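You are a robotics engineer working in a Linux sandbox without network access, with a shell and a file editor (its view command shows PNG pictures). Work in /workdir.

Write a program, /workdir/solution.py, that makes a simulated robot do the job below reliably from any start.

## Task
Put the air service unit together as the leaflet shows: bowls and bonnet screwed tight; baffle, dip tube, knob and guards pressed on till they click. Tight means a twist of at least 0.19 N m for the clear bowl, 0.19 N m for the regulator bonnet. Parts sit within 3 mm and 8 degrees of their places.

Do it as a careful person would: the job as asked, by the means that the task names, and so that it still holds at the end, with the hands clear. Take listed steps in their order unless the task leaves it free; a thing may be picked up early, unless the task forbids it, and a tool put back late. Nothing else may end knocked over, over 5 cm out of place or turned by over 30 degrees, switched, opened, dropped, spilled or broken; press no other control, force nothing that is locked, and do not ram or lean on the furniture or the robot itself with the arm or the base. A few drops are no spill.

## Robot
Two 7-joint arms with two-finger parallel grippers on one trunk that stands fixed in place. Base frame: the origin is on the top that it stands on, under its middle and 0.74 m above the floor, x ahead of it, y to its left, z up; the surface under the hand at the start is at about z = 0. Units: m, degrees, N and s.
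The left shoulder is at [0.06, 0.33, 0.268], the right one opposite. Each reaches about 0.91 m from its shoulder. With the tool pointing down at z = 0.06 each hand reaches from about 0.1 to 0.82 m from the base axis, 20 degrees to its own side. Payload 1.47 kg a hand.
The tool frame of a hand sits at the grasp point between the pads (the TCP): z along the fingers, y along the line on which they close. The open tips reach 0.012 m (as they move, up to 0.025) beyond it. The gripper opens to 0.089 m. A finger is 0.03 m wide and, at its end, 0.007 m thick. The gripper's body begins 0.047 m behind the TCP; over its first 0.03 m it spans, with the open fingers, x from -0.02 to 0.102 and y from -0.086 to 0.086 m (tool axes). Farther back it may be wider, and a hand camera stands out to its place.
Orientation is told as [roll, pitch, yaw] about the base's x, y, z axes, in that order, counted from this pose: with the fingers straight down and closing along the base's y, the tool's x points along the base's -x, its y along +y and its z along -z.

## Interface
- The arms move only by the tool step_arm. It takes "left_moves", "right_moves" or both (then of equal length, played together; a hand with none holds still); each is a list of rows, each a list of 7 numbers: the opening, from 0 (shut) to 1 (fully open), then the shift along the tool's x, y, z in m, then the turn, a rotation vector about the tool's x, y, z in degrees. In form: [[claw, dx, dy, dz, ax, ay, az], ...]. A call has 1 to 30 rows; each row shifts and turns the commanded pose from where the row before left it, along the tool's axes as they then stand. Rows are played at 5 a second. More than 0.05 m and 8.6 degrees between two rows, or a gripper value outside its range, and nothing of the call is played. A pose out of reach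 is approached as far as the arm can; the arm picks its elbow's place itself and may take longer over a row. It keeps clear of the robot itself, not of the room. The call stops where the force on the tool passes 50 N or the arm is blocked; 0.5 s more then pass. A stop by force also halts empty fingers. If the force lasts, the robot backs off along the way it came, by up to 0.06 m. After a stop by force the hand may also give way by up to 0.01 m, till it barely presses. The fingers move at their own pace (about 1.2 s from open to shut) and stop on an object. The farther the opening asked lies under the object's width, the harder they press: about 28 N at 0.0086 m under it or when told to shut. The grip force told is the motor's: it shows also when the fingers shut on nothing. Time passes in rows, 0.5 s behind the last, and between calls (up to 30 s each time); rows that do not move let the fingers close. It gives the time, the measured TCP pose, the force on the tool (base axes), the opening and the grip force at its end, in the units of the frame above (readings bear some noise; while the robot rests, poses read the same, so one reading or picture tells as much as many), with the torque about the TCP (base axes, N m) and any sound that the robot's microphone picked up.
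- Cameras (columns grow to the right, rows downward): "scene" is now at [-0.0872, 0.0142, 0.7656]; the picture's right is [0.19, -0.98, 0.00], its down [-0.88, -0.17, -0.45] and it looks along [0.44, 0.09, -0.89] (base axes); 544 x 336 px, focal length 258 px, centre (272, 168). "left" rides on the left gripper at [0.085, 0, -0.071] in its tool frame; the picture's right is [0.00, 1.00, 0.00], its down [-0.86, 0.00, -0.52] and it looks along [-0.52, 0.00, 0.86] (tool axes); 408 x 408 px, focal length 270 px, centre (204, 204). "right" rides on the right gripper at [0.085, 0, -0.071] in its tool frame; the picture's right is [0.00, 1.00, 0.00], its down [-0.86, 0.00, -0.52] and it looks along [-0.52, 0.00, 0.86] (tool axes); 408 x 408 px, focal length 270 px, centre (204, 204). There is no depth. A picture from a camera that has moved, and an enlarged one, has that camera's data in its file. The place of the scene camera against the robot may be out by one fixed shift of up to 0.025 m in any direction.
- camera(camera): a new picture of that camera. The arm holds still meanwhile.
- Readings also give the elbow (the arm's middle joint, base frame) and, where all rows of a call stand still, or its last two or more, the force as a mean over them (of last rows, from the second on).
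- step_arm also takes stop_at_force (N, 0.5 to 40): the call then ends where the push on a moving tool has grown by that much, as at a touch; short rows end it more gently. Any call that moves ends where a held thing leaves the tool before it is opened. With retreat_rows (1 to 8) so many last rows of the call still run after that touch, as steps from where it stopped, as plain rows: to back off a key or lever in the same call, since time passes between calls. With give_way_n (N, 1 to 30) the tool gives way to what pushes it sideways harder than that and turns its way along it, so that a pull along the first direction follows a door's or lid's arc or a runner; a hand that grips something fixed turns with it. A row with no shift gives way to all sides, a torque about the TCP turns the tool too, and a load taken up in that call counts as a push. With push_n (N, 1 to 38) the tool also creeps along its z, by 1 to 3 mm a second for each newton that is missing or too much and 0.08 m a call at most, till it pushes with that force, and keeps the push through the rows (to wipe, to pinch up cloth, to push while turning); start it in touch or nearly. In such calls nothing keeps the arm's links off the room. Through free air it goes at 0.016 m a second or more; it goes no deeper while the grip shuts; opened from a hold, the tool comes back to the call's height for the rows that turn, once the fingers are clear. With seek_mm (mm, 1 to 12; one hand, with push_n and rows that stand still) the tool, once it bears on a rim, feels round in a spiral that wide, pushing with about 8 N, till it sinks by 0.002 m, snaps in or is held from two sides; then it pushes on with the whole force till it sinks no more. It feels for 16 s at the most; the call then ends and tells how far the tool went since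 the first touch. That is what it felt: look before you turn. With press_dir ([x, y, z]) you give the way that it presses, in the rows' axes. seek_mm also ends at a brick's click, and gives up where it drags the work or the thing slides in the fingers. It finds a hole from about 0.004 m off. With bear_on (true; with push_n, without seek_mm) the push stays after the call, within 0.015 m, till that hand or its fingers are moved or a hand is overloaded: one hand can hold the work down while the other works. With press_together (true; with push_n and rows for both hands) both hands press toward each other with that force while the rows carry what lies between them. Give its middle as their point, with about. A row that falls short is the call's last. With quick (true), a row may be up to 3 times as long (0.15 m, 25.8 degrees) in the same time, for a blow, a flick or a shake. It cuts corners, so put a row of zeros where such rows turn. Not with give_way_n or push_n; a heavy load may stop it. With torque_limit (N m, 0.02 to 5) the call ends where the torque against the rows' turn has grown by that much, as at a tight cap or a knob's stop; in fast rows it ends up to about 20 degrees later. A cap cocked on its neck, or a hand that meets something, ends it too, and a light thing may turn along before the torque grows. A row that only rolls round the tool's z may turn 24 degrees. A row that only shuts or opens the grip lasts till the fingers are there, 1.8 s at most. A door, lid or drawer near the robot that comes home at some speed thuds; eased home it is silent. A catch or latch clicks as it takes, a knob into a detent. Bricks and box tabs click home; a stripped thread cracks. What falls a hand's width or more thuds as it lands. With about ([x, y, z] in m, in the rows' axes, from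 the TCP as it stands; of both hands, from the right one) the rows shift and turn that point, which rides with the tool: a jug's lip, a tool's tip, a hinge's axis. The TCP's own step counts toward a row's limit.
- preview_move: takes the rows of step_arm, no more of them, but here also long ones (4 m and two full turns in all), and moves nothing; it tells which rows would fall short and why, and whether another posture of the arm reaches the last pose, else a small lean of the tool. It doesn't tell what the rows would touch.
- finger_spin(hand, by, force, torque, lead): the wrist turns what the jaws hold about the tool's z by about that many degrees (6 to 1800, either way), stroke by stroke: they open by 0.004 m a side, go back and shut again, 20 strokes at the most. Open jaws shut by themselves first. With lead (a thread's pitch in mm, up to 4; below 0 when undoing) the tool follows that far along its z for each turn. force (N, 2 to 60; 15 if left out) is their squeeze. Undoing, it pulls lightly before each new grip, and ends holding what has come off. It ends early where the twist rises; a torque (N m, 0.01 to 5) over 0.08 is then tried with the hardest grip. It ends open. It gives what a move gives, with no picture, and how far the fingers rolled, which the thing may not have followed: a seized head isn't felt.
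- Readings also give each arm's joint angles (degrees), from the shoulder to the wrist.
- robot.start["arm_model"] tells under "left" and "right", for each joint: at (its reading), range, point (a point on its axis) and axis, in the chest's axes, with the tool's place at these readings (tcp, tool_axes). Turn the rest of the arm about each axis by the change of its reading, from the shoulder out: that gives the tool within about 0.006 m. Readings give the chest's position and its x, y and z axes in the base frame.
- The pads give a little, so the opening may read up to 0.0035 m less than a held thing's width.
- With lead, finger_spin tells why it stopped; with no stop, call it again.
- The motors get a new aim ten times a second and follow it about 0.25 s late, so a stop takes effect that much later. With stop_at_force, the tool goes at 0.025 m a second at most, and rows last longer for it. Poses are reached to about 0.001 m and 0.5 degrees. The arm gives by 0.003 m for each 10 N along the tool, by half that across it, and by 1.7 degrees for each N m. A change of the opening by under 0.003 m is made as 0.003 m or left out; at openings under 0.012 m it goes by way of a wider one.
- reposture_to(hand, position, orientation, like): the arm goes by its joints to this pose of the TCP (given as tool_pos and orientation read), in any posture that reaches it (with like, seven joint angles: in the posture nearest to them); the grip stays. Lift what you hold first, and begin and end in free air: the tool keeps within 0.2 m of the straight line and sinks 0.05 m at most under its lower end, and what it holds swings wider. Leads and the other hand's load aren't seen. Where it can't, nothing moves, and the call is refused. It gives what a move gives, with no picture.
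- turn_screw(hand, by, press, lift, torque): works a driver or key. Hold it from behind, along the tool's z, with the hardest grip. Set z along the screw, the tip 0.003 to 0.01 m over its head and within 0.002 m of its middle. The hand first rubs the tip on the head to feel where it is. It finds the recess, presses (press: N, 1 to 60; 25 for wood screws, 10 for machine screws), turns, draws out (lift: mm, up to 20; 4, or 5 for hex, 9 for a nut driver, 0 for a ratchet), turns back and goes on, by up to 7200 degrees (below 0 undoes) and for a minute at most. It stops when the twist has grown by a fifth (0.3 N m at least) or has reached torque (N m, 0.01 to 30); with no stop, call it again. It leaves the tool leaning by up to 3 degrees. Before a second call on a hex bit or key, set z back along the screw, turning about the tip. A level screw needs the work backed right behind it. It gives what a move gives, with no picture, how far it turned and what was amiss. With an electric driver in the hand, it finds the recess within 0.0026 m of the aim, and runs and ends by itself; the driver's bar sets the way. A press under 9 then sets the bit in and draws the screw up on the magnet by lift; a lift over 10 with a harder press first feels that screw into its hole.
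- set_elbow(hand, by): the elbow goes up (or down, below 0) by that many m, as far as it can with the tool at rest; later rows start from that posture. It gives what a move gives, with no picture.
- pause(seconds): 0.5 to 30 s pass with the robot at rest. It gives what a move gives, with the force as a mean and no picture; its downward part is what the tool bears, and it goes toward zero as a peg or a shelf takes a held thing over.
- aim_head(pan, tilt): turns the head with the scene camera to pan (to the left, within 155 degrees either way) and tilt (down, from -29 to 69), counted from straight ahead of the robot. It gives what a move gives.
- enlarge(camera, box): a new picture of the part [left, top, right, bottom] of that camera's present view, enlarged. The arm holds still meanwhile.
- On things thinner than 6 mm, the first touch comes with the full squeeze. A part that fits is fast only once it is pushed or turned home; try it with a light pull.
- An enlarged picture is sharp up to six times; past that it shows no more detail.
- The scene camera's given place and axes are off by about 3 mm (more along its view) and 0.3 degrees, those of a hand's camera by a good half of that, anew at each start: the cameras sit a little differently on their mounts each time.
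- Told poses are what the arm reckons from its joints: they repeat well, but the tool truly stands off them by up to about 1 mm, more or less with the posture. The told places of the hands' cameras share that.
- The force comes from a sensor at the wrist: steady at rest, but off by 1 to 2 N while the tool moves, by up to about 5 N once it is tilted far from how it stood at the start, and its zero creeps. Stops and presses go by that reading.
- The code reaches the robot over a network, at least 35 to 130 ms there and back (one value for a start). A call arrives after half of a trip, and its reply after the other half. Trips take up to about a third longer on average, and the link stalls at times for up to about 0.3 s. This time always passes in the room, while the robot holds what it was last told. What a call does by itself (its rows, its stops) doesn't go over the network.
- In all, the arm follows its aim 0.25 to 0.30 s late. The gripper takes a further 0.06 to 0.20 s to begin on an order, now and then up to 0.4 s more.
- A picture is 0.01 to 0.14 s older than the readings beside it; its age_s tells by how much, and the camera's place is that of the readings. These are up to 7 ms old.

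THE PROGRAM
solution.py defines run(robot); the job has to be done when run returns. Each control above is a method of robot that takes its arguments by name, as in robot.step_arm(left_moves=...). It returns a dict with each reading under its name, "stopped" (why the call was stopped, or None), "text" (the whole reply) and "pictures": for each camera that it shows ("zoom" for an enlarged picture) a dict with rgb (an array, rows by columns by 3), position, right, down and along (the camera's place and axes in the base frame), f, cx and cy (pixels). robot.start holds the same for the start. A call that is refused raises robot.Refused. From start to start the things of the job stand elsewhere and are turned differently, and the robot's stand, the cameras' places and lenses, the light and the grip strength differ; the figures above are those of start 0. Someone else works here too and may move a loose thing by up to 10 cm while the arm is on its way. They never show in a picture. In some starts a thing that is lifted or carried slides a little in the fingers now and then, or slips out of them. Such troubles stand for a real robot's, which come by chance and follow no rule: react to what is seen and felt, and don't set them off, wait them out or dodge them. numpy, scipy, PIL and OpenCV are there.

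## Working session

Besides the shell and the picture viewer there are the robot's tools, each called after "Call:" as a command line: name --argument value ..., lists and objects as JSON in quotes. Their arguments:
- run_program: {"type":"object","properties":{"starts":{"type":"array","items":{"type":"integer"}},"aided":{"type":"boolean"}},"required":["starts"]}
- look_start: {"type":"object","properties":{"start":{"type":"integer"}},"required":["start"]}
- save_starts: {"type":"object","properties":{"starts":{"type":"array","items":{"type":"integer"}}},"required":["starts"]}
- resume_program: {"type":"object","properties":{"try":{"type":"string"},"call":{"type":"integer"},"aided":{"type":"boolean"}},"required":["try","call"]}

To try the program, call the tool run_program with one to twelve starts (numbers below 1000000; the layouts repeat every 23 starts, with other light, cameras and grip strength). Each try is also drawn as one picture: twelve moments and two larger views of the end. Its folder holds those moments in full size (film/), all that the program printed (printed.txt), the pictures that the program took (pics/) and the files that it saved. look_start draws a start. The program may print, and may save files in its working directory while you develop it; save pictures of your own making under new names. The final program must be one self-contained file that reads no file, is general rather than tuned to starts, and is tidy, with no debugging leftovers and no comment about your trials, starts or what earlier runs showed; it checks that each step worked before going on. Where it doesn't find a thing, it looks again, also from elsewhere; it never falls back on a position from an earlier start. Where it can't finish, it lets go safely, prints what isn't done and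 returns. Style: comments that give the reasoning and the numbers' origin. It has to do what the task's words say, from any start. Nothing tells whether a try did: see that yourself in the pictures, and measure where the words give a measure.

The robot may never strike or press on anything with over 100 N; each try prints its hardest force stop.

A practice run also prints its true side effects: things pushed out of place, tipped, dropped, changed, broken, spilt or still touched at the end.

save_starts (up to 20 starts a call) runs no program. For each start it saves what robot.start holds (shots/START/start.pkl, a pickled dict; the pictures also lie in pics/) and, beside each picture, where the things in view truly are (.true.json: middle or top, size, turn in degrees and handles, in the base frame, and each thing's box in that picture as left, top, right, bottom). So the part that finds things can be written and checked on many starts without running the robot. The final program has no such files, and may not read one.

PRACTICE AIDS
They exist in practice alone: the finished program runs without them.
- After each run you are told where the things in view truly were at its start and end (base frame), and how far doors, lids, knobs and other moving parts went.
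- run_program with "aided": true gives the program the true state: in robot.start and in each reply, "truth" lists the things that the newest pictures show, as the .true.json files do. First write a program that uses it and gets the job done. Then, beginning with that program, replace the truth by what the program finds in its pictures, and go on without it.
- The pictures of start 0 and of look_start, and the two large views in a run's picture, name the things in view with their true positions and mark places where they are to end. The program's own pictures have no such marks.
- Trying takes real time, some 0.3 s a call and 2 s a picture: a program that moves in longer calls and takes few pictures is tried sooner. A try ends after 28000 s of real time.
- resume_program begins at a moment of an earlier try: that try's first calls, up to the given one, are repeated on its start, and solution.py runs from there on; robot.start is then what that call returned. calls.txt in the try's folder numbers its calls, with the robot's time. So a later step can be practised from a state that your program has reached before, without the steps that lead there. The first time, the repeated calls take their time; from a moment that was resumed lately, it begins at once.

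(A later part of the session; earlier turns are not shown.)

```bash
cd /workdir && cat src/10_geometry.py src/20_parts.py
```

```text
import math
from contextlib import contextmanager
from dataclasses import dataclass
from functools import cache

import cv2
import numpy as np
from scipy.ndimage import binary_fill_holes
from scipy.optimize import least_squares
from scipy.sparse.csgraph import dijkstra
from scipy.spatial import ConvexHull
from scipy.spatial.transform import Rotation

MM = 0.001
X, Y, Z = np.eye(3)
TOOL_DOWN = np.diag([-1.0, 1.0, -1.0])   # the pose that the robot calls [0, 0, 0]


class Trouble(Exception):
    """A step went wrong in a way that a new attempt may mend."""


class Surprise(Trouble):
    """A look shows that the plan was made for things that stand otherwise now."""

    def __str__(self):
        return "things are not where they seemed to be"


class NoWay(Trouble):
    """An arm can't get to a posture; it stands in free air, and another posture may do."""


# ---------------------------------------------------------------- geometry

def norm(v):
    return float(np.linalg.norm(v))


def unit(v):
    return np.asarray(v, float) / norm(v)


def flat(v):
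    """The level part of a vector or point."""
    return np.array([v[0], v[1], 0.0])


def heading(degrees):
    return np.array([math.cos(math.radians(degrees)), math.sin(math.radians(degrees)), 0.0])


def turn(axis, degrees):
    return Rotation.from_rotvec(unit(axis) * degrees, degrees=True).as_matrix()


def angle(a, b):
    return math.degrees(math.atan2(norm(np.cross(a, b)), float(np.dot(a, b))))


def swing(a, b):
    """The shortest rotation that takes direction a to direction b."""
    axis = np.cross(a, b)
    return np.eye(3) if norm(axis) < 1e-9 else turn(axis, angle(a, b))


def frame(z, x):
    """Axes with the given z, and x as near to the given one as it can be."""
    z = unit(z)
    if norm(np.cross(z, x)) < 1e-9:
        x = np.roll(z, 1) * [1, -1, 1]
    x = unit(x - np.dot(x, z) * z)
    return np.stack([x, np.cross(z, x), z], 1)


def circle(axis, count):
    """Unit vectors all round an axis."""
    a = np.linspace(0, 2 * np.pi, count, endpoint=False)
    return np.stack([np.cos(a), np.sin(a), 0 * a], 1) @ frame(axis, X).T


def spaced(a, b, count):
    return np.linspace(np.asarray(a, float), np.asarray(b, float), count)


class Box:
    def __init__(self, low, high, origin=np.zeros(3), axes=np.eye(3)):
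        low, high = np.array(low, float), np.array(high, float)
        self.centre, self.axes, self.half = origin + axes @ (low + high) / 2, axes, (high - low) / 2
        self.reach = norm(self.half)

    def distance(self, points):
        d = np.abs((points - self.centre) @ self.axes) - self.half
        return np.linalg.norm(np.maximum(d, 0), axis=-1) + np.minimum(d.max(-1), 0)

    def points(self):
        return self.centre + (np.mgrid[-1:1:5j, -1:1:5j, -1:1:5j].reshape(3, -1).T * self.half) @ self.axes.T


class Rod:
    """A solid cylinder between two points."""

    def __init__(self, a, b, radius):
        a, b = np.array(a, float), np.array(b, float)
        self.centre, self.axis, self.radius, self.half = (a + b) / 2, unit(b - a), radius, norm(b - a) / 2
        self.reach = math.hypot(radius, self.half)

    def distance(self, points):
        d = points - self.centre
        along = d @ self.axis
        out = np.sqrt(np.maximum((d * d).sum(-1) - along * along, 0)) - self.radius
        over = np.abs(along) - self.half
        return np.hypot(np.maximum(out, 0), np.maximum(over, 0)) + np.minimum(np.maximum(out, over), 0)

    def points(self):
        along = np.linspace(-self.half, self.half, 6)[:, None, None] * self.axis
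        return (self.centre + along + self.radius * circle(self.axis, 16)).reshape(-1, 3)


class Tube(Rod):
    def __init__(self, a, b, radius, bore):
        super().__init__(a, b, radius)
        self.bore = bore

    def distance(self, points):
        return np.maximum(super().distance(points), self.bore - np.linalg.norm(np.cross(points - self.centre, self.axis), axis=-1))


def distance_to(solids, points, within=0.08):
    """Distance of each point from the nearest solid, exact up to `within`."""
    cloud = points.reshape(-1, 3)
    low, high = cloud.min(0), cloud.max(0)
    best = np.full(len(cloud), within)
    for solid in solids:
        reach = solid.reach + within
        if norm(solid.centre - np.clip(solid.centre, low, high)) < reach:
            near = ((cloud - solid.centre) ** 2).sum(1) < reach ** 2
            best[near] = np.minimum(best[near], solid.distance(cloud[near]))
    return best.reshape(points.shape[:-1])


# ---------------------------------------------------------------- the parts

class Shape:
    """A turned part, given by its outer profile: (radius, height) in mm from the foot up."""

    def __init__(self, *profile):
        points = np.array([(0, profile[0][1]), *profile, (0, profile[-1][1])], float) * MM
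        self.r, self.h = points.T
        self.height, self.radius = self.h[-1], self.r.max()
        self.diagonal = math.hypot(2 * self.radius, self.height)
        levels = np.linspace(0, self.height, 200)
        self.bulk = float(np.average(levels, weights=self.radius_at(levels) ** 2))   # height of its middle

    def radius_at(self, h):
        return np.interp(h, self.h + np.arange(len(self.h)) * 1e-9, self.r, left=0, right=0)

    def widest(self, low, high):
        return float(self.radius_at(np.linspace(low, high, 40)).max())

    def solids(self, base, axis):
        steps = [i for i in range(len(self.h) - 1) if self.h[i + 1] - self.h[i] > 1.4 * MM]
        tops = [self.h[i] for i in steps[1:]] + [self.height]
        feet = [self.h[0]] + tops[:-1]
        return [Rod(base + foot * axis, base + top * axis, max(self.r[i], self.r[i + 1]))
                for i, foot, top in zip(steps, feet, tops)]

    def surface(self, base, axis, around=16):
        """Points on the profile's corners, all the way round."""
        return base + self.h[1:-1, None, None] * axis + self.r[1:-1, None, None] * circle(axis, around)

    def lift(self, axis):
        """How high the foot's middle is when the part rests on the table with this axis."""
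        return float((self.r * norm(flat(axis)) - self.h * axis[2]).max())

    def rests(self):
        """The tilts at which it can rest: the sides of its section's hull that have the middle
        of its bulk well over them."""
        section = np.stack([np.concatenate([self.r, -self.r]), np.tile(self.h, 2)], 1)
        hull, tilts = ConvexHull(section), set()
        for (a, b), (across, along, offset) in zip(section[hull.simplices], hull.equations):
            over = np.dot([0, self.bulk] - a, unit(b - a))
            if min(over, norm(b - a) - over) > 0.1 * abs(self.bulk * along + offset):
                tilts.add(round(math.degrees(math.atan2(abs(across), -along))))
        return sorted(tilts)

    def outline(self, base, axis, eye, pitch):
        """Points about `pitch` apart on the silhouette seen from `eye`, and their tangents."""
        axes = frame(axis, eye - base)
        ex, _, ez = (eye - base) @ axes
        r, h = self.r, self.h
        length = np.hypot(np.diff(r), np.diff(h))
        tr, th = np.diff(r) / length, np.diff(h) / length
        found = []
        for i in range(len(length)):
            # A cone's flank shows as the two lines along which the view grazes it.
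            cos = (r[i] + tr[i] * (ez - h[i]) / th[i]) / max(ex, 1e-9) if th[i] > 0 else 2
            if abs(cos) < 1:
                s = np.arange(pitch / 2, length[i], pitch)
                for sin in (math.sqrt(1 - cos * cos), -math.sqrt(1 - cos * cos)):
                    tangent = np.array([tr[i] * cos, tr[i] * sin, th[i]])
                    points = [r[i] * cos, r[i] * sin, h[i]] + s[:, None] * tangent
                    found.append(np.hstack([points, np.tile(tangent, (len(s), 1))]))
            # An outer corner shows where one of its faces is turned to the eye and one away.
            if i > 0 and tr[i - 1] * th[i] - th[i - 1] * tr[i] > 0:
                a = np.linspace(0, 2 * np.pi, max(12, int(2 * np.pi * r[i] / pitch)), endpoint=False)
                facing = [th[k] * (ex * np.cos(a) - r[i]) - tr[k] * (ez - h[i]) > 0 for k in (i - 1, i)]
                a = a[facing[0] != facing[1]]
                found.append(np.stack([r[i] * np.cos(a), r[i] * np.sin(a), h[i] + 0 * a,
                                       -np.sin(a), np.cos(a), 0 * a], 1))
        found = np.vstack(found)
        rays = [ex, 0, ez] - found[:, :3]
        rays /= np.linalg.norm(rays, axis=1, keepdims=True)
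        steps = np.linspace(0, 1, 48)[1:] ** 1.5 * self.diagonal
        way = found[:, None, :3] + steps[:, None] * rays[:, None]
        hidden = (np.hypot(way[..., 0], way[..., 1]) < self.radius_at(way[..., 2]) - 0.1 * MM).any(1)
        return base + found[~hidden, :3] @ axes.T, found[~hidden, 3:] @ axes.T


class Kind:
    """A kind of part. The fingertips are `hold` above its foot when it is held for fitting. Up to
    the height `clear` it hardly shows against the mat, and from the height `brass` on it is of
    brass (all in mm). A cap has a plain top and a hollow foot. The other keywords bound the shares
    of the colours that it shows in a picture."""

    def __init__(self, name, profile, hold, reversible=False, clear=0, brass=0, cap=False, **colours):
        self.name, self.shape, self.reversible, self.cap = name, Shape(*profile), reversible, cap
        self.hold, self.clear, self.brass = hold * MM, clear * MM, brass * MM
        self.colours = dict(red=(0, 0.02), warm=(0, 0.02), green=(0, 0.02), blue=(0, 0.02)) | colours
        self.rests = [tilt for tilt in self.shape.rests() if tilt <= 90 or not reversible]

    def likeness(self, shares):
        amiss = sum(max(low - shares[colour], shares[colour] - high, 0) for colour, (low, high) in self.colours.items())
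        return math.exp(-amiss / 0.1)


# Outlines and colours as measured in enlarged pictures of the parts. Brass may glare nearly white.
MUCH, SOME, LITTLE = (0.35, 1), (0, 0.35), (0, 0.12)
RING = Kind("swirl ring", [(16.3, 0), (17, 0.7), (17, 9.3), (16.3, 10)], 2, True, warm=MUCH)
ELEMENT = Kind("filter element", [(12.4, 0), (13, 0.6), (13, 33.4), (12.4, 34)], 12, True, warm=MUCH, red=LITTLE)
BAFFLE = Kind("baffle", [(16, 0), (16, 3), (9, 3), (9, 16), (8, 17)], 5, dark=(0.25, 1))
DIP_TUBE = Kind("dip tube", [(9.5, 0), (10, 0.5), (10, 13.5), (9.5, 14), (4, 14), (4, 48), (6.4, 48), (7, 48.6),
                             (7, 58.8), (5.8, 60)], 44, brass=47.9, green=MUCH, warm=SOME)
POPPET_SPRING = Kind("poppet spring", [(6.8, 0), (7.3, 0.7), (7.3, 14.3), (6.8, 15)], 7, True)
POPPET = Kind("poppet", [(6.8, 0), (7.3, 0.5), (7.3, 9.5), (6.8, 10), (3, 10), (3, 17), (2, 18)], 11, warm=(0.08, 1))
DIAPHRAGM = Kind("diaphragm", [(20, 0), (20, 2.5), (14, 2.5), (14, 4.6), (13.6, 5), (7, 5), (7, 17.3), (5.3, 19)], 7,
                 dark=(0.25, 1))
MAIN_SPRING = Kind("main spring", [(9.5, 0), (10.4, 1.2), (10.4, 34.8), (9.5, 36)], 14, True, red=MUCH, warm=SOME)
BUTTON = Kind("spring button", [(12.5, 0), (13, 0.5), (13, 10), (12, 11)], 2, cap=True, dark=LITTLE)
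BONNET = Kind("bonnet", [(24.3, 0), (25, 0.7), (25, 18), (17.5, 26), (17.5, 63.3), (16.8, 64), (6, 64), (6, 74.5),
                         (4.5, 76)], 34, dark=MUCH)
KNOB = Kind("knob", [(19, 0), (19, 20.5), (17.5, 22)], 4, cap=True, warm=MUCH, red=SOME)
BOWL = Kind("bowl", [(22, 0), (22, 82), (20.5, 86), (15, 89), (6, 89.5), (6, 93.5), (3, 93.5), (3, 99)], 52,
            clear=80, brass=89.4, warm=(0, 0.2), dark=LITTLE)
GUARD = Kind("guard", [(25.2, 0), (25.6, 0.4), (25.6, 63.6), (25.2, 64)], 40, True, blue=MUCH)


class Part:
    """One part: where its foot is and which way it points, if that is known. While a hand holds
    it, `grip` tells the same in the tool's axes."""

    def __init__(self, kind):
        self.kind, self.shape = kind, kind.shape
        self.base = self.axis = self.hand = self.grip = self.marks = self.last_seen = None
        self.fitted = self.given_up = self.slid = False

    def lose(self):
        """Forget where it is, but for a hint where to look first."""
        self.last_seen, self.base = self.base, None
        self.fitted = self.given_up = self.slid = False
        if self.hand:
            self.last_seen = self.hand.pose[0]
            self.hand.part = self.hand = None

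    def solids(self):
        return self.shape.solids(self.base, self.axis)

    def middle(self):
        return self.base + self.axis * self.shape.height / 2

    def silhouette(self, view, above=0.0):
        return view.silhouette(self.shape, self.base, self.axis, above)
```

```bash
cd /workdir && cat src/30_edges.py src/40_room.py
```

```text
# ---------------------------------------------------------------- pictures and edges

class View:
    """A camera's place and lens; `fix` is its mounting error (shift, turn) in its own axes."""

    def __init__(self, eye, axes, f, middle, size, fix):
        self.told_eye, self.told_axes, self.f = np.array(eye, float), np.array(axes, float), f
        self.middle, self.size = np.array(middle, float), np.array(size)
        self.mount(fix)

    def mount(self, fix):
        self.eye = self.told_eye + self.told_axes @ fix[:3]
        self.axes = self.told_axes @ Rotation.from_rotvec(fix[3:]).as_matrix()

    def shrunk(self, times):
        return View(self.eye, self.axes, self.f / times, self.middle / times, (self.size + times // 2) // times, np.zeros(6))

    def depth(self, points):
        return (points - self.eye) @ self.axes[:, 2]

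    def pixels(self, points):
        d = (points - self.eye) @ self.axes
        return self.middle + self.f * d[..., :2] / np.maximum(d[..., 2:], 1e-3)

    def ground(self, pixels, z=0.0):
        """Where the rays through these pixels meet the level z."""
        d = (np.asarray(pixels, float) - self.middle) / self.f
        rays = np.concatenate([d, np.ones_like(d[..., :1])], -1) @ self.axes.T
        return self.eye + rays * (z - self.eye[2]) / np.minimum(rays[..., 2:], -1e-3)

    def grain(self, point):
        """The size of a pixel at that point, in m."""
        return max(float(self.depth(point)), 0.02) / self.f

    def inside(self, pixels, border=0):
        return ((pixels > border) & (pixels < self.size - border)).all(-1)

    def normals(self, points, tangents):
        at = self.pixels(points)
        along = self.pixels(points + 1e-4 * tangents) - at
        along /= np.linalg.norm(along, axis=1, keepdims=True) + 1e-12
        return at, along[:, ::-1] * [1, -1]

    def visible(self, points, screens):
        """Which points lie in the picture with none of the solids in front of them."""
        seen = self.inside(self.pixels(points), 4) & (self.depth(points) > 0.02)
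        if screens and len(points):
            rays = self.eye - points
            rays /= np.linalg.norm(rays, axis=1, keepdims=True)
            way = points[:, None] + rays[:, None] * np.linspace(0.04, 0.37, 44)[:, None] ** 2
            seen &= distance_to(screens, way, 0.002).min(1) > 0
        return seen

    def patch(self, clouds):
        """The pixels that the hulls of these clouds of points cover."""
        mask = np.zeros(self.size[::-1], np.uint8)
        for cloud in clouds:
            cloud = cloud[self.depth(cloud) > 0.02]
            if len(cloud):
                corners = np.clip(self.pixels(cloud) - 0.5, -2e4, 2e4) * 8
                cv2.fillConvexPoly(mask, cv2.convexHull(corners.round().astype(np.int32)), 1, shift=3)
        return mask > 0

    def silhouette(self, shape, base, axis, above=0.0):
        rings = shape.surface(base, axis, 20)[shape.h[1:-1] >= above]
        return self.patch(np.concatenate([rings[:-1], rings[1:]], 1))

    def box_round(self, points):
        """The smallest enlargement box that shows these points; past six times it gains nothing."""
        at = np.clip(self.pixels(points.reshape(-1, 3)), 0, self.size)
        half = self.size * np.clip(((at.max(0) - at.min(0)) / self.size).max(), 1 / 6, 0.98) / 2
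        centre = np.clip((at.max(0) + at.min(0)) / 2, half, self.size - half)
        return [int(round(c)) for c in (*(centre - half), *(centre + half))]


class Picture(View):
    def __init__(self, told):
        super().__init__(told["position"], np.array([told["right"], told["down"], told["along"]]).T,
                         told["f"], (told["cx"], told["cy"]), told["rgb"].shape[1::-1], np.zeros(6))
        self.rgb = told["rgb"]
        self.smooth = cv2.GaussianBlur(self.rgb.astype(np.float32), (0, 0), 0.8)

    def colours(self, pixels):
        at = np.asarray(pixels - 0.5, np.float32).reshape(len(pixels), -1, 2)
        found = cv2.remap(self.smooth, at, None, cv2.INTER_LINEAR, borderMode=cv2.BORDER_REPLICATE)
        return found.reshape(*pixels.shape[:-1], 3)

    def edges(self, at, normals, width):
        """Offset along each normal to the likeliest edge within `width` pixels, and its contrast."""
        t = np.arange(-width - 1, width + 1.01, 0.5)
        line = at[:, None] + t[:, None] * normals[:, None]
        sideways = (normals[:, ::-1] * [1, -1])[:, None]
        seen = sum(self.colours(line + k * sideways) for k in (-1.5, 0, 1.5)) / 3
        slope = np.linalg.norm(seen[:, 2:] - seen[:, :-2], axis=2)
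        t = t[2:-2]
        left, mid, right = slope[:, :-2], slope[:, 1:-1], slope[:, 2:]
        # Past some contrast an edge is simply there, and the nearer one wins over a brighter one.
        merit = (mid >= left) * (mid > right) * mid / (mid + 6) * np.exp(-(t / width) ** 2)
        best = (np.arange(len(at)), merit.argmax(1))
        bend = np.minimum(left[best] - 2 * mid[best] + right[best], -1e-6)
        offset = t[best[1]] + np.clip(0.25 * (left[best] - right[best]) / bend, -0.25, 0.25)
        return offset, mid[best] * (merit[best] > 0)

    def slopes(self):
        """The products of the slopes to the right and downward, summed over the colours."""
        gx, gy = (cv2.Sobel(self.smooth, cv2.CV_32F, *d, scale=1 / 8) for d in ((1, 0), (0, 1)))
        return (gx * gx).sum(2), (gx * gy).sum(2), (gy * gy).sum(2)

    def edge_maps(self):
        """How much of an edge there is at each pixel, for twelve directions of its normal."""
        xx, xy, yy = self.slopes()
        across = [np.sqrt(np.maximum(xx * math.cos(a) ** 2 + xy * math.sin(2 * a) + yy * math.sin(a) ** 2, 0))
                  for a in np.arange(12) * np.pi / 12]
        maps = [np.maximum(across[k] - across[k - 6], 0) for k in range(12)]
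        return [cv2.GaussianBlur(cv2.dilate(m / (m + 4), np.ones((3, 3))), (0, 0), 1.2) for m in maps]

    def best_shift(self, maps, points, tangents, reach):
        """The shift in pixels, up to `reach`, that lays these edges best on the picture's."""
        at, normals = self.normals(points, tangents)
        keep = self.inside(at, 2)
        slots = np.round(np.arctan2(normals[:, 1], normals[:, 0]) * 12 / np.pi).astype(int) % 12
        padded = [np.pad(m, reach, constant_values=0.1) for m in maps]
        votes = np.zeros((2 * reach + 1,) * 2, np.float32)
        for (u, v), k in zip(at[keep].astype(int), slots[keep]):
            votes += padded[k][v:v + 2 * reach + 1, u:u + 2 * reach + 1]
        v, u = np.unravel_index(votes.argmax(), votes.shape)
        return np.array([u - reach, v - reach]), votes[v, u] / max(len(at), 1)


def shifts(directions, sigma):
    return [(np.concatenate([d, np.zeros(3)]), sigma) for d in directions]


def turns(directions, degrees):
    return [(np.concatenate([np.zeros(3), d]), math.radians(degrees)) for d in directions]


def fit_edges(pictures, model, pivot, freedoms, widths=(6, 4, 3, 2, 2)):
    """Move a rigid model onto the pictures' edges.

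    model(picture, shift, rotation) gives its visible edge points and tangents after it was
    turned about `pivot` and shifted; `freedoms` are the motions allowed, each with how far it is
    likely to go. Returns the shift, the rotation and the share of the edges that were found.
    """
    twists = np.array([twist * sigma for twist, sigma in freedoms])
    amount, share = np.zeros(len(twists)), 0.0
    for width in widths:
        motion = amount @ twists
        normal, pull, hits = np.eye(len(twists)), -amount, []
        for picture in pictures:
            points, tangents = model(picture, motion[:3], Rotation.from_rotvec(motion[3:]).as_matrix())
            if len(points) < 8:
                continue
            at, normals = picture.normals(points, tangents)
            offset, contrast = picture.edges(at, normals, width)
            arms = points - pivot - motion[:3]
            slopes = np.stack([((picture.pixels(points + 1e-3 * (t[:3] + np.cross(t[3:], arms))) - at)
                                * normals).sum(1) / 1e-3 for t in twists], 1)
            weight = contrast / (contrast + 6) / (1 + (2.5 * offset / width) ** 2) ** 2
            normal += slopes.T @ (weight[:, None] * slopes)
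            pull = pull + slopes.T @ (weight * offset)
            hits.append((contrast > 3) & (np.abs(offset) < 1.5))
        amount = amount + np.linalg.solve(normal, pull)
        share = float(np.concatenate(hits).mean()) if hits else 0.0
    motion = amount @ twists
    return motion[:3], Rotation.from_rotvec(motion[3:]).as_matrix(), share


def fit_shape(pictures, shape, base, axis, freedoms, screens=(), **how):
    """The pose near (base, axis) at which a turned shape fits the pictures, and how well."""
    pivot = base + axis * shape.height / 2

    def model(picture, shift, rotation):
        points, tangents = shape.outline(pivot + shift + rotation @ (base - pivot), rotation @ axis,
                                         picture.eye, 3 * picture.grain(pivot))
        seen = picture.visible(points, screens)
        return points[seen], tangents[seen]

    shift, rotation, share = fit_edges(pictures, model, pivot, freedoms, **how)
    return pivot + shift + rotation @ (base - pivot), rotation @ axis, share


def search_shape(picture, shape, base, axis, reach, yaws=(0,)):
    """Slide (and turn) a shape over the level it rests on to where its outline fits best."""
    pivot, maps, tries = base + axis * shape.height / 2, picture.edge_maps(), []
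    for yaw in yaws:
        turned = turn(Z, yaw) @ axis
        edges = shape.outline(pivot - turned * shape.height / 2, turned, picture.eye, 4 * picture.grain(pivot))
        shift, merit = picture.best_shift(maps, *edges, int(reach / picture.grain(pivot)))
        tries.append((merit, picture.ground(picture.pixels(pivot) + shift, pivot[2]), turned))
    _, pivot, axis = max(tries, key=lambda t: t[0])
    return pivot - axis * shape.height / 2, axis


# ---------------------------------------------------------------- the bench

# The unit's stations lie on a row 88.5 mm apart; each is a turned boss on a block 56 mm high.
STATION_Y = dict(filter=0.0885, regulator=0.0, oiler=-0.0885)
STATION_SHAPES = dict(
    filter=Shape((18.3, 56), (18.3, 65.5), (17.8, 66), (4, 66), (4, 118), (2.7, 119.5)),
    regulator=Shape((25, 56), (25, 72), (20.8, 72), (20.8, 81.3), (20.1, 82)),
    oiler=Shape((18.3, 56), (18.3, 65.5), (17.8, 66), (3, 66), (3, 79.3), (1.8, 80.5)))
# The bright faces that mark the stations in a picture: their height and the radii of their rims.
RIMS = dict(filter=(0.066, [0.0177]), oiler=(0.066, [0.0177]), regulator=(0.082, [0.01975, 0.00925]))
BLOCK_TOP = 0.056
PLATE = np.array([0.040, 0.151, 0.006])
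LEAFLET_LEAN, LEAFLET_HALF_WIDTH, LEAFLET_LENGTH = 26.0, 0.21, 0.296
TABLE = Box((-2, -2, -1), (2, 2, 0))
# The robot's own mast: its foot, the bracket on it and the pole that leans back.
MAST = [Rod((0, 0, 0), (0, 0, 0.092), 0.048), Box((-0.115, -0.028, 0.088), (0.071, 0.028, 0.115)),
        Rod((-0.01, 0, 0.11), (-0.2, 0, 0.72), 0.024), Box((-0.22, -0.07, 0.69), (-0.04, 0.07, 0.86))]


class Room:
    """The unit, the bench round it and the parts on it. The unit's axes have their origin under
    the regulator, x toward the leaflet and y toward the filter."""

    def __init__(self, origin, axes):
        self.origin, self.axes, self.parts = origin, axes, []
        self.leaflet = None   # the middle of its lower edge and its turn, in the unit's axes
        self.mat = np.array([[-0.43, -0.6], [0.39, 0.6]])   # walls stand on its far and left edges

    def place(self, points):
        return self.origin + np.asarray(points, float) @ self.axes.T

    def local(self, points):
        return (points - self.origin) @ self.axes

    def station(self, name):
        return self.place([0, STATION_Y[name], 0])

    def box(self, low, high):
        return Box(low, high, self.origin, self.axes)

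    def unit_solids(self):
        solids = [self.box(PLATE * [-1, -1, 0], PLATE), self.box((-0.031, -0.122, 0), (0.031, 0.122, 0.056)),
                  self.box((-0.011, -0.140, 0), (0.011, 0.140, 0.042)),       # air ports
                  self.box((-0.047, -0.015, 0.010), (0, 0.015, 0.042))]       # gauge
        for name, shape in STATION_SHAPES.items():
            solids += shape.solids(self.station(name), Z)
        return solids

    def fixed_solids(self):
        """The unit with what has been fitted to it, and the leaflet with its prop."""
        edge, axes = self.place(self.leaflet[0]), self.axes @ self.leaflet[1]
        half = LEAFLET_HALF_WIDTH + 0.006   # its place is known to a pixel or two of the head's picture
        solids = self.unit_solids() + [Box((-0.006, -half, 0), (0.08, half, LEAFLET_LENGTH), edge, axes @ turn(Y, LEAFLET_LEAN)),
                                       Box((0.05, -half, 0), (0.22, half, 0.1), edge, axes)]
        return solids + [solid for part in self.parts if part.fitted for solid in part.solids()]

    def loose(self, skip=None):
        """The parts that are known to lie on the mat."""
        return [part for part in self.parts if part is not skip and part.base is not None and not (part.hand or part.fitted)]

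    def at_hand(self, kind):
        return [part for part in self.loose() if part.kind is kind]

    def solids(self, skip=None):
        """All that an arm must keep off, the table's top aside."""
        (_, right), (back, left) = self.mat
        return self.fixed_solids() + [solid for part in self.loose(skip) for solid in part.solids()] + [
            self.box((back, -2, -1), (2, 2, 2)), self.box((-2, left, -1), (2, 2, 2)),
            # The next bench, with someone else's small parts and leaflet on it.
            self.box((-0.4, -2, 0), (back, right - 0.03, 0.08)), self.box((0.08, -2, 0), (back, right - 0.1, 0.33))]

    def rim_centre(self, name):
        return self.station(name) + RIMS[name][0] * Z

    def rim_edges(self, name, pitch):
        """Points and tangents of a station's bright rims."""
        spokes = np.vstack([radius * circle(Z, max(16, int(2 * np.pi * radius / pitch))) for radius in RIMS[name][1]])
        return self.rim_centre(name) + spokes, np.cross(Z, spokes) / np.linalg.norm(spokes, axis=1, keepdims=True)


def polygon_edges(corners, pitch):
    """Points and tangents along a chain of corners."""
    points, tangents = [], []
    for a, b in zip(corners[:-1], corners[1:]):
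        points.append(spaced(a, b, max(3, int(norm(b - a) / pitch)))[1:-1])
        tangents.append(np.tile(unit(b - a), (len(points[-1]), 1)))
    return np.vstack(points), np.vstack(tangents)
```

```bash
cd /workdir && cat src/50_arm.py
```

```text
# ---------------------------------------------------------------- the arms

FULL_GAP = 0.089
HALF_FINGER = 0.016   # half a finger's width
HOVER = 0.09          # the hand comes straight down on things from this far above them
TOUCH = 4.0           # N; above what the force reading is off by while the tool moves
SWINGS = (0, -35, 35, -70, 70)   # the elbow's places that are tried
DICE = np.random.default_rng(0)


def tip_reach(gap):
    """How far the tips stand beyond the TCP: the fingers swing on links 55 mm long, and reach
    farthest (25.7 mm) at an opening of 18 mm."""
    return 0.0257 - 0.055 + math.sqrt(0.055 ** 2 - ((gap - 0.018) / 2) ** 2)


def gripper_balls(gap):
    """Balls (x, y, z, radius in the tool's axes) that fill the gripper at this opening."""
    tip, pad = tip_reach(gap), gap / 2
    knuckle = (0.048 + 0.36 * gap, -0.040 - 0.33 * gap)
    side = [(x, pad + 0.0035, tip - z, 0.004) for x in np.linspace(-0.013, 0.013, 5)
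            for z in (0.003, 0.009, 0.016, 0.024, 0.033, 0.042)]
    side += [(0, pad + 0.007, tip - z, 0.008) for z in (0.018, 0.028, 0.038)]
    side += [(0, y, z, 0.012) for y, z in spaced((pad + 0.009, tip - 0.047), knuckle, 4)]
    side += [(x, y, -0.055, 0.009) for x in (-0.015, 0.015) for y in (0.008, 0.025, 0.042)]
    side += [(0, 0.030, -0.072, 0.025), (0, 0.022, -0.100, 0.032), (0, 0.015, -0.130, 0.037)]
    middle = [(0, 0, -0.072, 0.025), (-0.045, 0, -0.099, 0.027),   # palm, and the box on its back
              (0.094, 0, -0.081, 0.021), (0.07, 0, -0.097, 0.01), (0.05, 0, -0.11, 0.01)]   # camera
    return np.vstack([side, np.array(side) * [1, -1, 1, 1], middle])


def leaning(lean, yaw):
    """Tool axes with the camera toward the heading `yaw` and its side raised by `lean`."""
    return turn(Z, yaw) @ turn(Y, -lean) @ frame(-Z, X)


def carried(balls, positions, axes):
    """The centres of tool-fixed balls for a batch of tool poses."""
    return positions[:, None] + balls[:, :3] @ axes.transpose(0, 2, 1)


def nearest(a, a_radii, b, b_radii):
    """The least gap between two sets of balls, for each member of a batch."""
    square = (a * a).sum(-1)[..., :, None] + (b * b).sum(-1)[..., None, :] - 2 * a @ np.swapaxes(b, -1, -2)
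    return (np.sqrt(np.maximum(square, 0)) - a_radii[:, None] - b_radii).min((-1, -2))


class Chain:
    """An arm's joints, from the model that the robot tells; works on batches of postures."""

    COLUMN, UPPER, FORE, WRIST = slice(0, 7), slice(7, 13), slice(13, 26), slice(26, 31)

    def __init__(self, start, side):
        model, chest = start["arm_model"][side], np.array(start["chest axes"]).T
        self.at, (self.low, self.high) = np.array(model["at"]), np.array(model["range"]).T
        self.points = np.array(model["point"]) @ chest.T + start["chest position"]
        self.joints = np.array([unit(a) for a in model["axis"]]) @ chest.T
        self.tcp = chest @ model["tcp"] + start["chest position"]
        self.tool = Rotation.from_matrix(chest @ np.array(model["tool_axes"]).T).as_matrix()
        self.mirror = -1 if side == "left" else 1

    def forward(self, postures):
        """Joint points, joint axes, TCP and tool axes."""
        postures = np.atleast_2d(postures)
        rotation, shift = np.tile(np.eye(3), (len(postures), 1, 1)), np.zeros((len(postures), 3))
        points, joints = np.empty((2, len(postures), 7, 3))
        for j, (point, joint) in enumerate(zip(self.points, self.joints)):
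            points[:, j], joints[:, j] = rotation @ point + shift, rotation @ joint
            by, cross = np.radians(postures[:, j] - self.at[j])[:, None, None], np.cross(np.eye(3), joint)
            rotation = rotation @ (np.eye(3) + np.sin(by) * cross + (1 - np.cos(by)) * (cross @ cross))
            shift = points[:, j] - rotation @ point
        return points, joints, rotation @ self.tcp + shift, rotation @ self.tool

    def solve(self, positions, axes, postures, rounds=25):
        """Damped Newton steps to these tool poses. The third joint, which swings the elbow, is kept."""
        postures, free = np.array(postures, float), [0, 1, 3, 4, 5, 6]
        for _ in range(rounds):
            points, joints, tcp, tool = self.forward(postures)
            twist = Rotation.from_matrix(axes @ tool.transpose(0, 2, 1)).as_rotvec()
            miss = np.hstack([positions - tcp, 0.3 * twist])
            slopes = np.concatenate([np.cross(joints, tcp[:, None] - points), 0.3 * joints], 2)[:, free]
            step = np.linalg.solve(slopes @ slopes.transpose(0, 2, 1) + 1e-4 * np.eye(6), slopes @ miss[..., None])[..., 0]
            postures[:, free] += np.degrees(step / np.maximum(1, 2 * np.abs(step).max(1, keepdims=True)))
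        postures[:, ::2] = (postures[:, ::2] + 180) % 360 - 180
        inside = ((postures > self.low + 6) & (postures < self.high - 6)).all(1)
        return postures, inside & (np.linalg.norm(miss, axis=1) < 5e-4)

    def postures(self, positions, axes, swings):
        """Elbow-up postures that reach these poses, and the number of the pose that each reaches."""
        wrists = positions - 0.25 * axes[:, :, 2] - self.points[0]
        bearings = self.mirror * np.degrees(np.arctan2(wrists[:, 1], wrists[:, 0]))
        seeds = [(bearing - s, -10, s, 125, roll, 65, 0) for bearing in bearings for s in swings for roll in (-45, 45)]
        which = np.repeat(np.arange(len(positions)), 2 * len(swings))
        found, good = self.solve(positions[which], axes[which], seeds)
        good[1::2] &= ~(good[::2] & (np.abs(found[::2] - found[1::2]).max(1) < 2))
        return found[good], which[good]

    def balls(self, postures):
        """Balls that fill the arm (the links sit beside their joints), and the tool's pose."""
        points, joints, tcp, tool = self.forward(postures)
        shoulder, elbow, wrist, flange = points[:, 1], points[:, 3], points[:, 4], points[:, 6]
        up, fore = (points[:, 2] - shoulder) / 0.293, joints[:, 4] * self.mirror
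        a, b, c = (joints[:, j] * self.mirror for j in (1, 3, 5))
        links = [(shoulder - 0.23 * Z, shoulder, 0.052, 6), (shoulder - 0.02 * a, shoulder, 0.052, 1),
                 (shoulder + 0.085 * a, shoulder + 0.085 * a + 0.12 * up, 0.052, 3),
                 (shoulder + 0.13 * up, shoulder + 0.23 * up, 0.052, 3),
                 (elbow + 0.02 * b, elbow - 0.085 * b, 0.052, 3),
                 (elbow - 0.08 * b + 0.05 * fore, wrist - 0.25 * fore - 0.075 * b, 0.05, 2),
                 (wrist - 0.26 * fore, wrist - 0.14 * fore, 0.045, 4),
                 (wrist - 0.11 * fore - 0.045 * c, wrist - 0.07 * c, 0.04, 4),
                 (wrist, flange - 0.095 * tool[:, :, 2], 0.047, 3), (flange - 0.05 * tool[:, :, 2], flange, 0.042, 2)]
        centres = np.stack([p + k * (q - p) for p, q, _, n in links for k in np.linspace(0, 1, n)], 1)
        return centres, np.concatenate([[r] * n for _, _, r, n in links]), tcp, tool


class Hand:
    """One arm with its gripper and camera. `aim` is the commanded pose, which the robot keeps from
    call to call; the tool itself rests up to a millimetre off it."""

    def __init__(self, link, side):
        self.link, self.side, self.chain = link, side, Chain(link.reply, side)
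        self.room = self.other = self.part = self.pick = None
        self.parked, self.stows = None, []   # where it waits, and the postures in which it could
        self.aim, self.opening = self.pose, FULL_GAP
        self.fix, self.stations = np.zeros(6), None
        self.lens = Picture(link.reply["pictures"][side])
        position, axes = self.pose
        self.camera = axes.T @ (self.lens.eye - position), axes.T @ self.lens.axes

    def reading(self, name):
        return np.array(self.link.reply[f"{self.side}_{name}"], float)

    @property
    def pose(self):
        turned = Rotation.from_euler("xyz", self.reading("orientation"), degrees=True)
        return self.reading("tool_pos"), turned.as_matrix() @ TOOL_DOWN

    @property
    def posture(self):
        return self.reading("joint angles")

    @property
    def gap(self):
        return float(self.reading("finger_gap"))

    def held(self):
        """Where the held part's foot is, and its axis."""
        position, axes = self.pose
        return position + axes @ self.part.grip.base, axes @ self.part.grip.axis

    def holds(self):
        """Whether the part is still between the pads. They give by up to 3.5 mm, and close by
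        SQUEEZE on nothing."""
        return self.part is not None and self.gap > self.part.grip.gap - 0.005

    def check_hold(self):
        if not self.holds():
            raise Trouble(f"the {self.part.kind.name} slipped out of the fingers")

    # -- seeing

    def view(self, pose=None):
        position, axes = self.pose if pose is None else pose
        return View(position + axes @ self.camera[0], axes @ self.camera[1], self.lens.f,
                    self.lens.middle, self.lens.size, self.fix)

    def look(self, points=None, box=None):
        """A picture from this hand, enlarged round the points or to the box if either is given. The
        camera's told place is off by a millimetre or two in a way that doesn't turn with the hand,
        so it is reckoned from the tool's instead."""
        picture = self.link.picture(self.side, box if points is None else self.view().box_round(points))
        picture.told_eye = self.pose[0] + picture.told_axes @ self.camera[1].T @ self.camera[0]
        picture.mount(self.fix)
        return picture

    def fingers(self):
        position, axes = self.pose
        tip, pad = tip_reach(self.gap), self.gap / 2
        return [Box((-HALF_FINGER, y, -0.05), (HALF_FINGER, y + 0.010, tip), position, axes)
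                for y in (pad, -pad - 0.010)]

    def in_the_way(self):
        """Clouds of points whose hulls hide the gripper, and what it holds, in its own pictures."""
        position, axes = self.pose
        tip, pad = tip_reach(self.gap), self.gap / 2
        finger = [(pad, tip), (pad + 0.008, tip), (pad, tip - 0.05), (pad + 0.015, tip - 0.05), (pad + 0.015, tip - 0.014)]
        links = [(pad, tip - 0.05), (pad + 0.004, tip - 0.034), (pad + 0.02, tip - 0.034), (0.004, -0.06),
                 (0.064 + 0.36 * self.gap, -0.032 - 0.33 * self.gap), (0.064 + 0.36 * self.gap, -0.08), (0.004, -0.08)]
        clouds = [[(x, side * y, z) for y, z in outline for x in (-half, half)]
                  for outline, half in ((finger, HALF_FINGER), (links, 0.02)) for side in (1, -1)]
        held = self.part.shape.solids(*self.held()) if self.part else []
        return [position + np.array(cloud) @ axes.T for cloud in clouds] + [solid.points() for solid in held]

    # -- keeping clear

    def robot_solids(self):
        """The mast, and the arms' feet with the plugs behind them."""
        feet = [flat(hand.chain.points[0]) for hand in (self, self.other)]
        return MAST + [Rod(foot, foot + 0.012 * Z, 0.065) for foot in feet] + [
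            Box((-0.115, -0.03, 0), (0, 0.03, 0.065), foot) for foot in feet]

    def tool_balls(self, gap=None):
        balls = gripper_balls(self.gap if gap is None else gap)
        if self.part is None:
            return balls
        points = self.part.shape.surface(self.part.grip.base, self.part.grip.axis, 10).reshape(-1, 3)
        if self.part.slid:   # it may have swung any way between the pads
            points = np.vstack([points @ turn(Y, swung) for swung in range(-90, 91, 30)])[::3]
            points = points[points[:, 2] > -0.04]
        return np.vstack([balls, np.hstack([points, np.full((len(points), 1), 2 * MM)])])

    def body(self, posture=None, with_tool=True):
        """The centres and radii of all this arm's balls."""
        centres, radii, tcp, tool = self.chain.balls(self.posture if posture is None else posture)
        balls = self.tool_balls()[:None if with_tool else 0]
        return np.vstack([centres[0], carried(balls, tcp, tool)[0]]), np.concatenate([radii, balls[:, 3]])

    def tool_slack(self, positions, axes, balls, solids):
        """How far the gripper stays from the solids and the robot's stand at each of these poses."""
        centres = carried(balls, positions, axes)
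        gaps = np.minimum(distance_to(solids, centres), distance_to(self.robot_solids(), centres) - 0.008)
        return (gaps - balls[:, 3]).min(1)

    def arm_slack(self, postures, balls, stows):
        """How far the arm stays from the room, from itself and from the other arm in each of these
        postures, less a margin for the coarseness of its balls."""
        centres, radii, tcp, tool = self.chain.balls(postures)
        moving, wrist, inner = slice(Chain.UPPER.start, None), Chain.WRIST, slice(0, Chain.UPPER.stop)
        gaps = np.minimum(distance_to(self.room.solids() + MAST, centres[:, moving], 0.15), centres[:, moving, 2])
        slack = (gaps - radii[moving]).min(1) - 0.008
        coarse = balls[(balls[:, 3] > 5 * MM) | (np.arange(len(balls)) % 3 == 0)]
        hand = np.concatenate([centres[:, wrist], carried(coarse, tcp, tool)], 1)
        sizes = np.concatenate([radii[wrist], coarse[:, 3]])
        slack = np.minimum(slack, nearest(hand, sizes, centres[:, inner], radii[inner]) - 0.012)
        slack = np.minimum(slack, nearest(hand[:, 5:], sizes[5:], centres[:, Chain.FORE], radii[Chain.FORE]) - 0.012)
        whole = np.concatenate([centres[:, Chain.UPPER.start:wrist.start], hand], 1)
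        sizes = np.concatenate([radii[Chain.UPPER.start:wrist.start], sizes])
        return np.minimum(slack, [nearest(whole, sizes, *self.other.body(stow)) - 0.012 for stow in stows])

    def slack(self, postures, gap=None):
        balls = self.tool_balls(gap)
        _, _, tcp, tool = self.chain.forward(postures)
        return np.minimum(self.arm_slack(postures, balls, [self.other.posture])[0],
                          self.tool_slack(tcp, tool, balls, self.room.solids() + [TABLE]))

    def strain(self, postures):
        """A cost for postures that are twisted, stretched, near a joint's end, near a singular wrist or far away."""
        room_left = np.minimum(postures - self.chain.low, self.chain.high - postures)
        return (np.abs(postures[:, 2]) / 150 + np.maximum(0, np.abs(postures[:, 4]) - 70) / 60
                + np.maximum(0, 20 - room_left).sum(1) / 15 + np.maximum(0, 20 - np.abs(postures[:, 5])) / 20
                + np.maximum(0, 75 - postures[:, 3]) / 25 + np.abs(postures - self.posture).max(1) / 600)

    def options(self, positions, axes, swings=SWINGS, gap=None, least=0.015):
        """Clear postures for free-air poses: (cost, number of the pose, posture), best first."""
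        postures, which = self.chain.postures(np.array(positions), np.array(axes), swings)
        if not len(postures):
            return []
        slack = self.slack(postures, gap)
        cost = self.strain(postures) + np.maximum(0, 0.04 - slack) * 25
        return [(cost[i], which[i], postures[i]) for i in np.argsort(cost) if slack[i] > least]

    def approaches(self, positions, axes, balls, solids, rises=HOVER * Z, tight=False):
        """Ways of coming down on these poses from `rises` above them while the other hand waits:
        (cost, number of the pose, posture above it, the other's posture), best first. The robot's
        own guard holds an arm back at a slack of 5 mm or so; only a tight spot is worth trying that."""
        rises, slack = np.broadcast_to(rises, positions.shape), np.ones(len(positions))
        for share in np.linspace(0, 1, 5):
            clear = np.flatnonzero(slack > 0.002)
            if len(clear):
                slack[clear] = np.minimum(slack[clear], self.tool_slack((positions + share * rises)[clear], axes[clear], balls, solids))
        clear = np.flatnonzero(slack > (0.002 if tight else 0.004))
        above, which = self.chain.postures((positions + rises)[clear], axes[clear], SWINGS) if len(clear) else ([], [])
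        if not len(above):
            return []
        which, stows = clear[which], self.other.stows if tight else [self.other.parked]
        below, good = self.chain.solve(positions[which], axes[which], above, rounds=8)
        spare = np.minimum(self.arm_slack(above, balls, stows), self.arm_slack(below, balls, stows)).clip(max=0.04)
        stow, spare = spare.argmax(0), spare.max(0)
        good &= (spare > (0 if tight else 0.015)) & (np.abs(above - below).max(1) < 45)
        cost = ((self.strain(above) + self.strain(below)) / 2 + (0.04 - spare) * 25
                + np.maximum(0, 0.015 - spare) * 150 + np.maximum(0, 0.015 - slack[which]) * 120)
        return [(cost[i], which[i], above[i], stows[stow[i]]) for i in np.argsort(cost) if good[i]]

    # -- moving through free air

    def route(self, goal):
        """A chain of postures to the goal with clear joint-space lines between them. The lines of a
        random road map are checked only as the shortest way comes to need them."""
        start, pace = self.posture, np.array([0.5, 0.5, 0.35, 0.4, 0.25, 0.25, 0.1]) * math.pi / 180
        ends = self.slack(np.array([start, goal]))

        def clear(a, b):
            way = spaced(a, b, int(np.abs(b - a) @ pace / 0.012) + 2)
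            need = np.minimum(0.02, np.minimum(ends[0] - 0.002 + 0.05 * np.abs(way - start) @ pace,
                                               ends[1] - 0.002 + 0.05 * np.abs(way - goal) @ pace))
            return (self.slack(way) > need).all()

        if clear(start, goal):
            return [goal]
        _, _, tcp, tool = self.chain.forward(np.array([start, goal] * 2))
        lifted, good = self.chain.solve(tcp + np.outer([0.07, 0.07, 0.16, 0.16], Z), tool, [start, goal] * 2)
        for spread in (15, 30, 50, 20, 40):
            nodes = start + DICE.random((90, 1)) * (goal - start) + DICE.normal(0, spread, (90, 7))
            nodes = np.clip(nodes - [0, 0, 0, spread / 2, 0, 0, 0], self.chain.low + 8, self.chain.high - 8)
            nodes = np.vstack([start, goal, lifted[good], nodes[self.slack(nodes) > 0.025]])
            length, known = np.abs(nodes[:, None] - nodes) @ pace + 0.15, set()
            for _ in range(150):
                before = dijkstra(length, indices=1, return_predecessors=True)[1]
                if before[0] < 0:
                    break
                way = [0]
                while way[-1] != 1:
                    way.append(before[way[-1]])
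                for a, b in zip(way, way[1:]):
                    if (a, b) not in known and not clear(nodes[a], nodes[b]):
                        length[a, b] = length[b, a] = 0
                        break
                    known.add((a, b))
                else:
                    return list(nodes[way[1:]])
        raise NoWay(f"the {self.side} arm finds no clear way")

    def travel(self, goal, pose=None):
        """Go to a posture; `pose` is the tool's exact pose there."""
        route = self.route(goal)
        while route:
            _, _, tcp, tool = self.chain.forward(spaced(self.posture, route[0], 9))
            # The robot takes a joint-space line only if the tool stays near the straight one;
            # a line that it doesn't take is halved.
            bulge = np.linalg.norm(tcp - spaced(tcp[0], tcp[-1], 9), axis=1).max()
            position, axes = (tcp[-1], tool[-1]) if len(route) > 1 or pose is None else pose
            if bulge < 0.12 and tcp[:, 2].min() > min(tcp[0, 2], tcp[-1, 2]) - 0.03 and self.reposture(position, axes, route[0]):
                route.pop(0)
            elif np.abs(route[0] - self.posture).max() > 15:
                route.insert(0, (self.posture + route[0]) / 2)
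            else:
                raise NoWay(f"the robot won't move its {self.side} arm that way")

    def travel_to_any(self, ways):
        """Go to the first of these (position, axes, posture) to which there is a way."""
        for position, axes, posture in ways[:5]:
            try:
                return self.travel(posture, (position, axes))
            except NoWay:
                continue
        raise NoWay(f"the {self.side} hand can't get where it should")

    def reposture(self, position, axes, posture):
        """One joint-space line; tells whether the robot took it."""
        angles = Rotation.from_matrix(axes @ TOOL_DOWN).as_euler("xyz", degrees=True)
        try:
            self.link.call("reposture_to", hand=self.side, position=position.tolist(),
                           orientation=angles.tolist(), like=posture.tolist())
        except Trouble:
            return False
        if self.link.reply["stopped"] or norm(self.pose[0] - position) > 0.01:
            self.aim = self.pose
            raise Trouble(f"the {self.side} arm was stopped on its way")
        self.aim = position, axes
        return True

    def go(self, positions, axes, costs=None, **how):
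        """Go to the best of these free-air poses that can be reached."""
        options = self.options(positions, axes, **how)
        if costs is not None:
            options.sort(key=lambda option: option[0] + costs[option[1]])
        self.travel_to_any([(positions[k], axes[k], posture) for _, k, posture in options])

    # -- moving along straight lines

    def rows(self, position, axes, step):
        start, facing = self.aim
        twist = Rotation.from_matrix(facing.T @ axes).as_rotvec(degrees=True)
        count = max(1, math.ceil(norm(position - start) / step), math.ceil(norm(twist) / 7))
        each, rows = Rotation.from_rotvec(twist / count, degrees=True).as_matrix(), []
        for _ in range(count):
            rows.append([self.opening / FULL_GAP, *(facing.T @ (position - start) / count), *(twist / count)])
            facing = facing @ each
        return np.array(rows).tolist()

    def play(self, rows, **how):
        return self.link.call("step_arm", **{f"{self.side}_moves": rows}, **how)

    def move(self, position, axes=None, step=0.02, **how):
        """Move in a straight line; tells whether the tool got there without being stopped."""
        start, axes = self.aim[0], self.aim[1] if axes is None else axes
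        rows = self.rows(position, axes, step)
        for first in range(0, len(rows), 30):
            if self.play(rows[first:first + 30], **how)["stopped"]:
                # A stop leaves the aim on the line, as far along as the tool got.
                way = (position - start) / max(norm(position - start), 1e-9)
                along = start + way * np.dot(self.pose[0] - start, way)
                self.aim = (along, axes) if angle(axes[:, 0], self.pose[1][:, 0]) < 1 else self.pose
                break
        else:
            self.aim = position, axes
        if norm(self.pose[0] - self.aim[0]) > 0.012:
            self.aim = self.pose
            return False
        return not self.link.reply["stopped"]

    def feel(self, position, axes=None, step=0.005):
        """Move slowly, and stop at a touch; tells whether the way was free."""
        return self.move(position, axes, step, stop_at_force=TOUCH)

    @contextmanager
    def dipping(self, up=Z):
        """Whatever happens meanwhile, the hand comes up again to this height, the given way."""
        height = self.aim[0][2]
        try:
            yield
        finally:
            self.move(self.aim[0] + up * (height - self.aim[0][2]) / up[2], step=0.015)

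    def still(self, rows, **how):
        return self.play([[self.opening / FULL_GAP, 0, 0, 0, 0, 0, 0]] * rows, **how)

    def open(self, gap):
        before, self.opening = self.opening, float(np.clip(gap, 0, FULL_GAP))
        if self.opening != before:
            self.still(1)

    def push(self, force, rows, **how):
        """Creep along the fingers till they push with this force."""
        self.still(rows, push_n=force, **how)
        self.aim = self.pose[0], self.aim[1]


class Link:
    """The robot's controls, with the newest reply and the sounds heard so far."""

    def __init__(self, robot):
        self.robot, self.reply, self.sounds = robot, robot.start, []

    def call(self, control, **arguments):
        try:
            reply = getattr(self.robot, control)(**arguments)
        except self.robot.Refused as refusal:
            raise Trouble(f"{control} was refused: {refusal}") from None
        self.reply = {**self.reply, **reply}
        if reply.get("heard"):
            self.sounds.append(str(reply["heard"]))
        return reply

    def clicked(self, since):
        return any("snap" in sound or "click" in sound for sound in self.sounds[since:])

    def picture(self, camera, box=None):
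        if box is None:
            return Picture(self.call("camera", camera=camera)["pictures"][camera])
        return Picture(self.call("enlarge", camera=camera, box=box)["pictures"]["zoom"])
```

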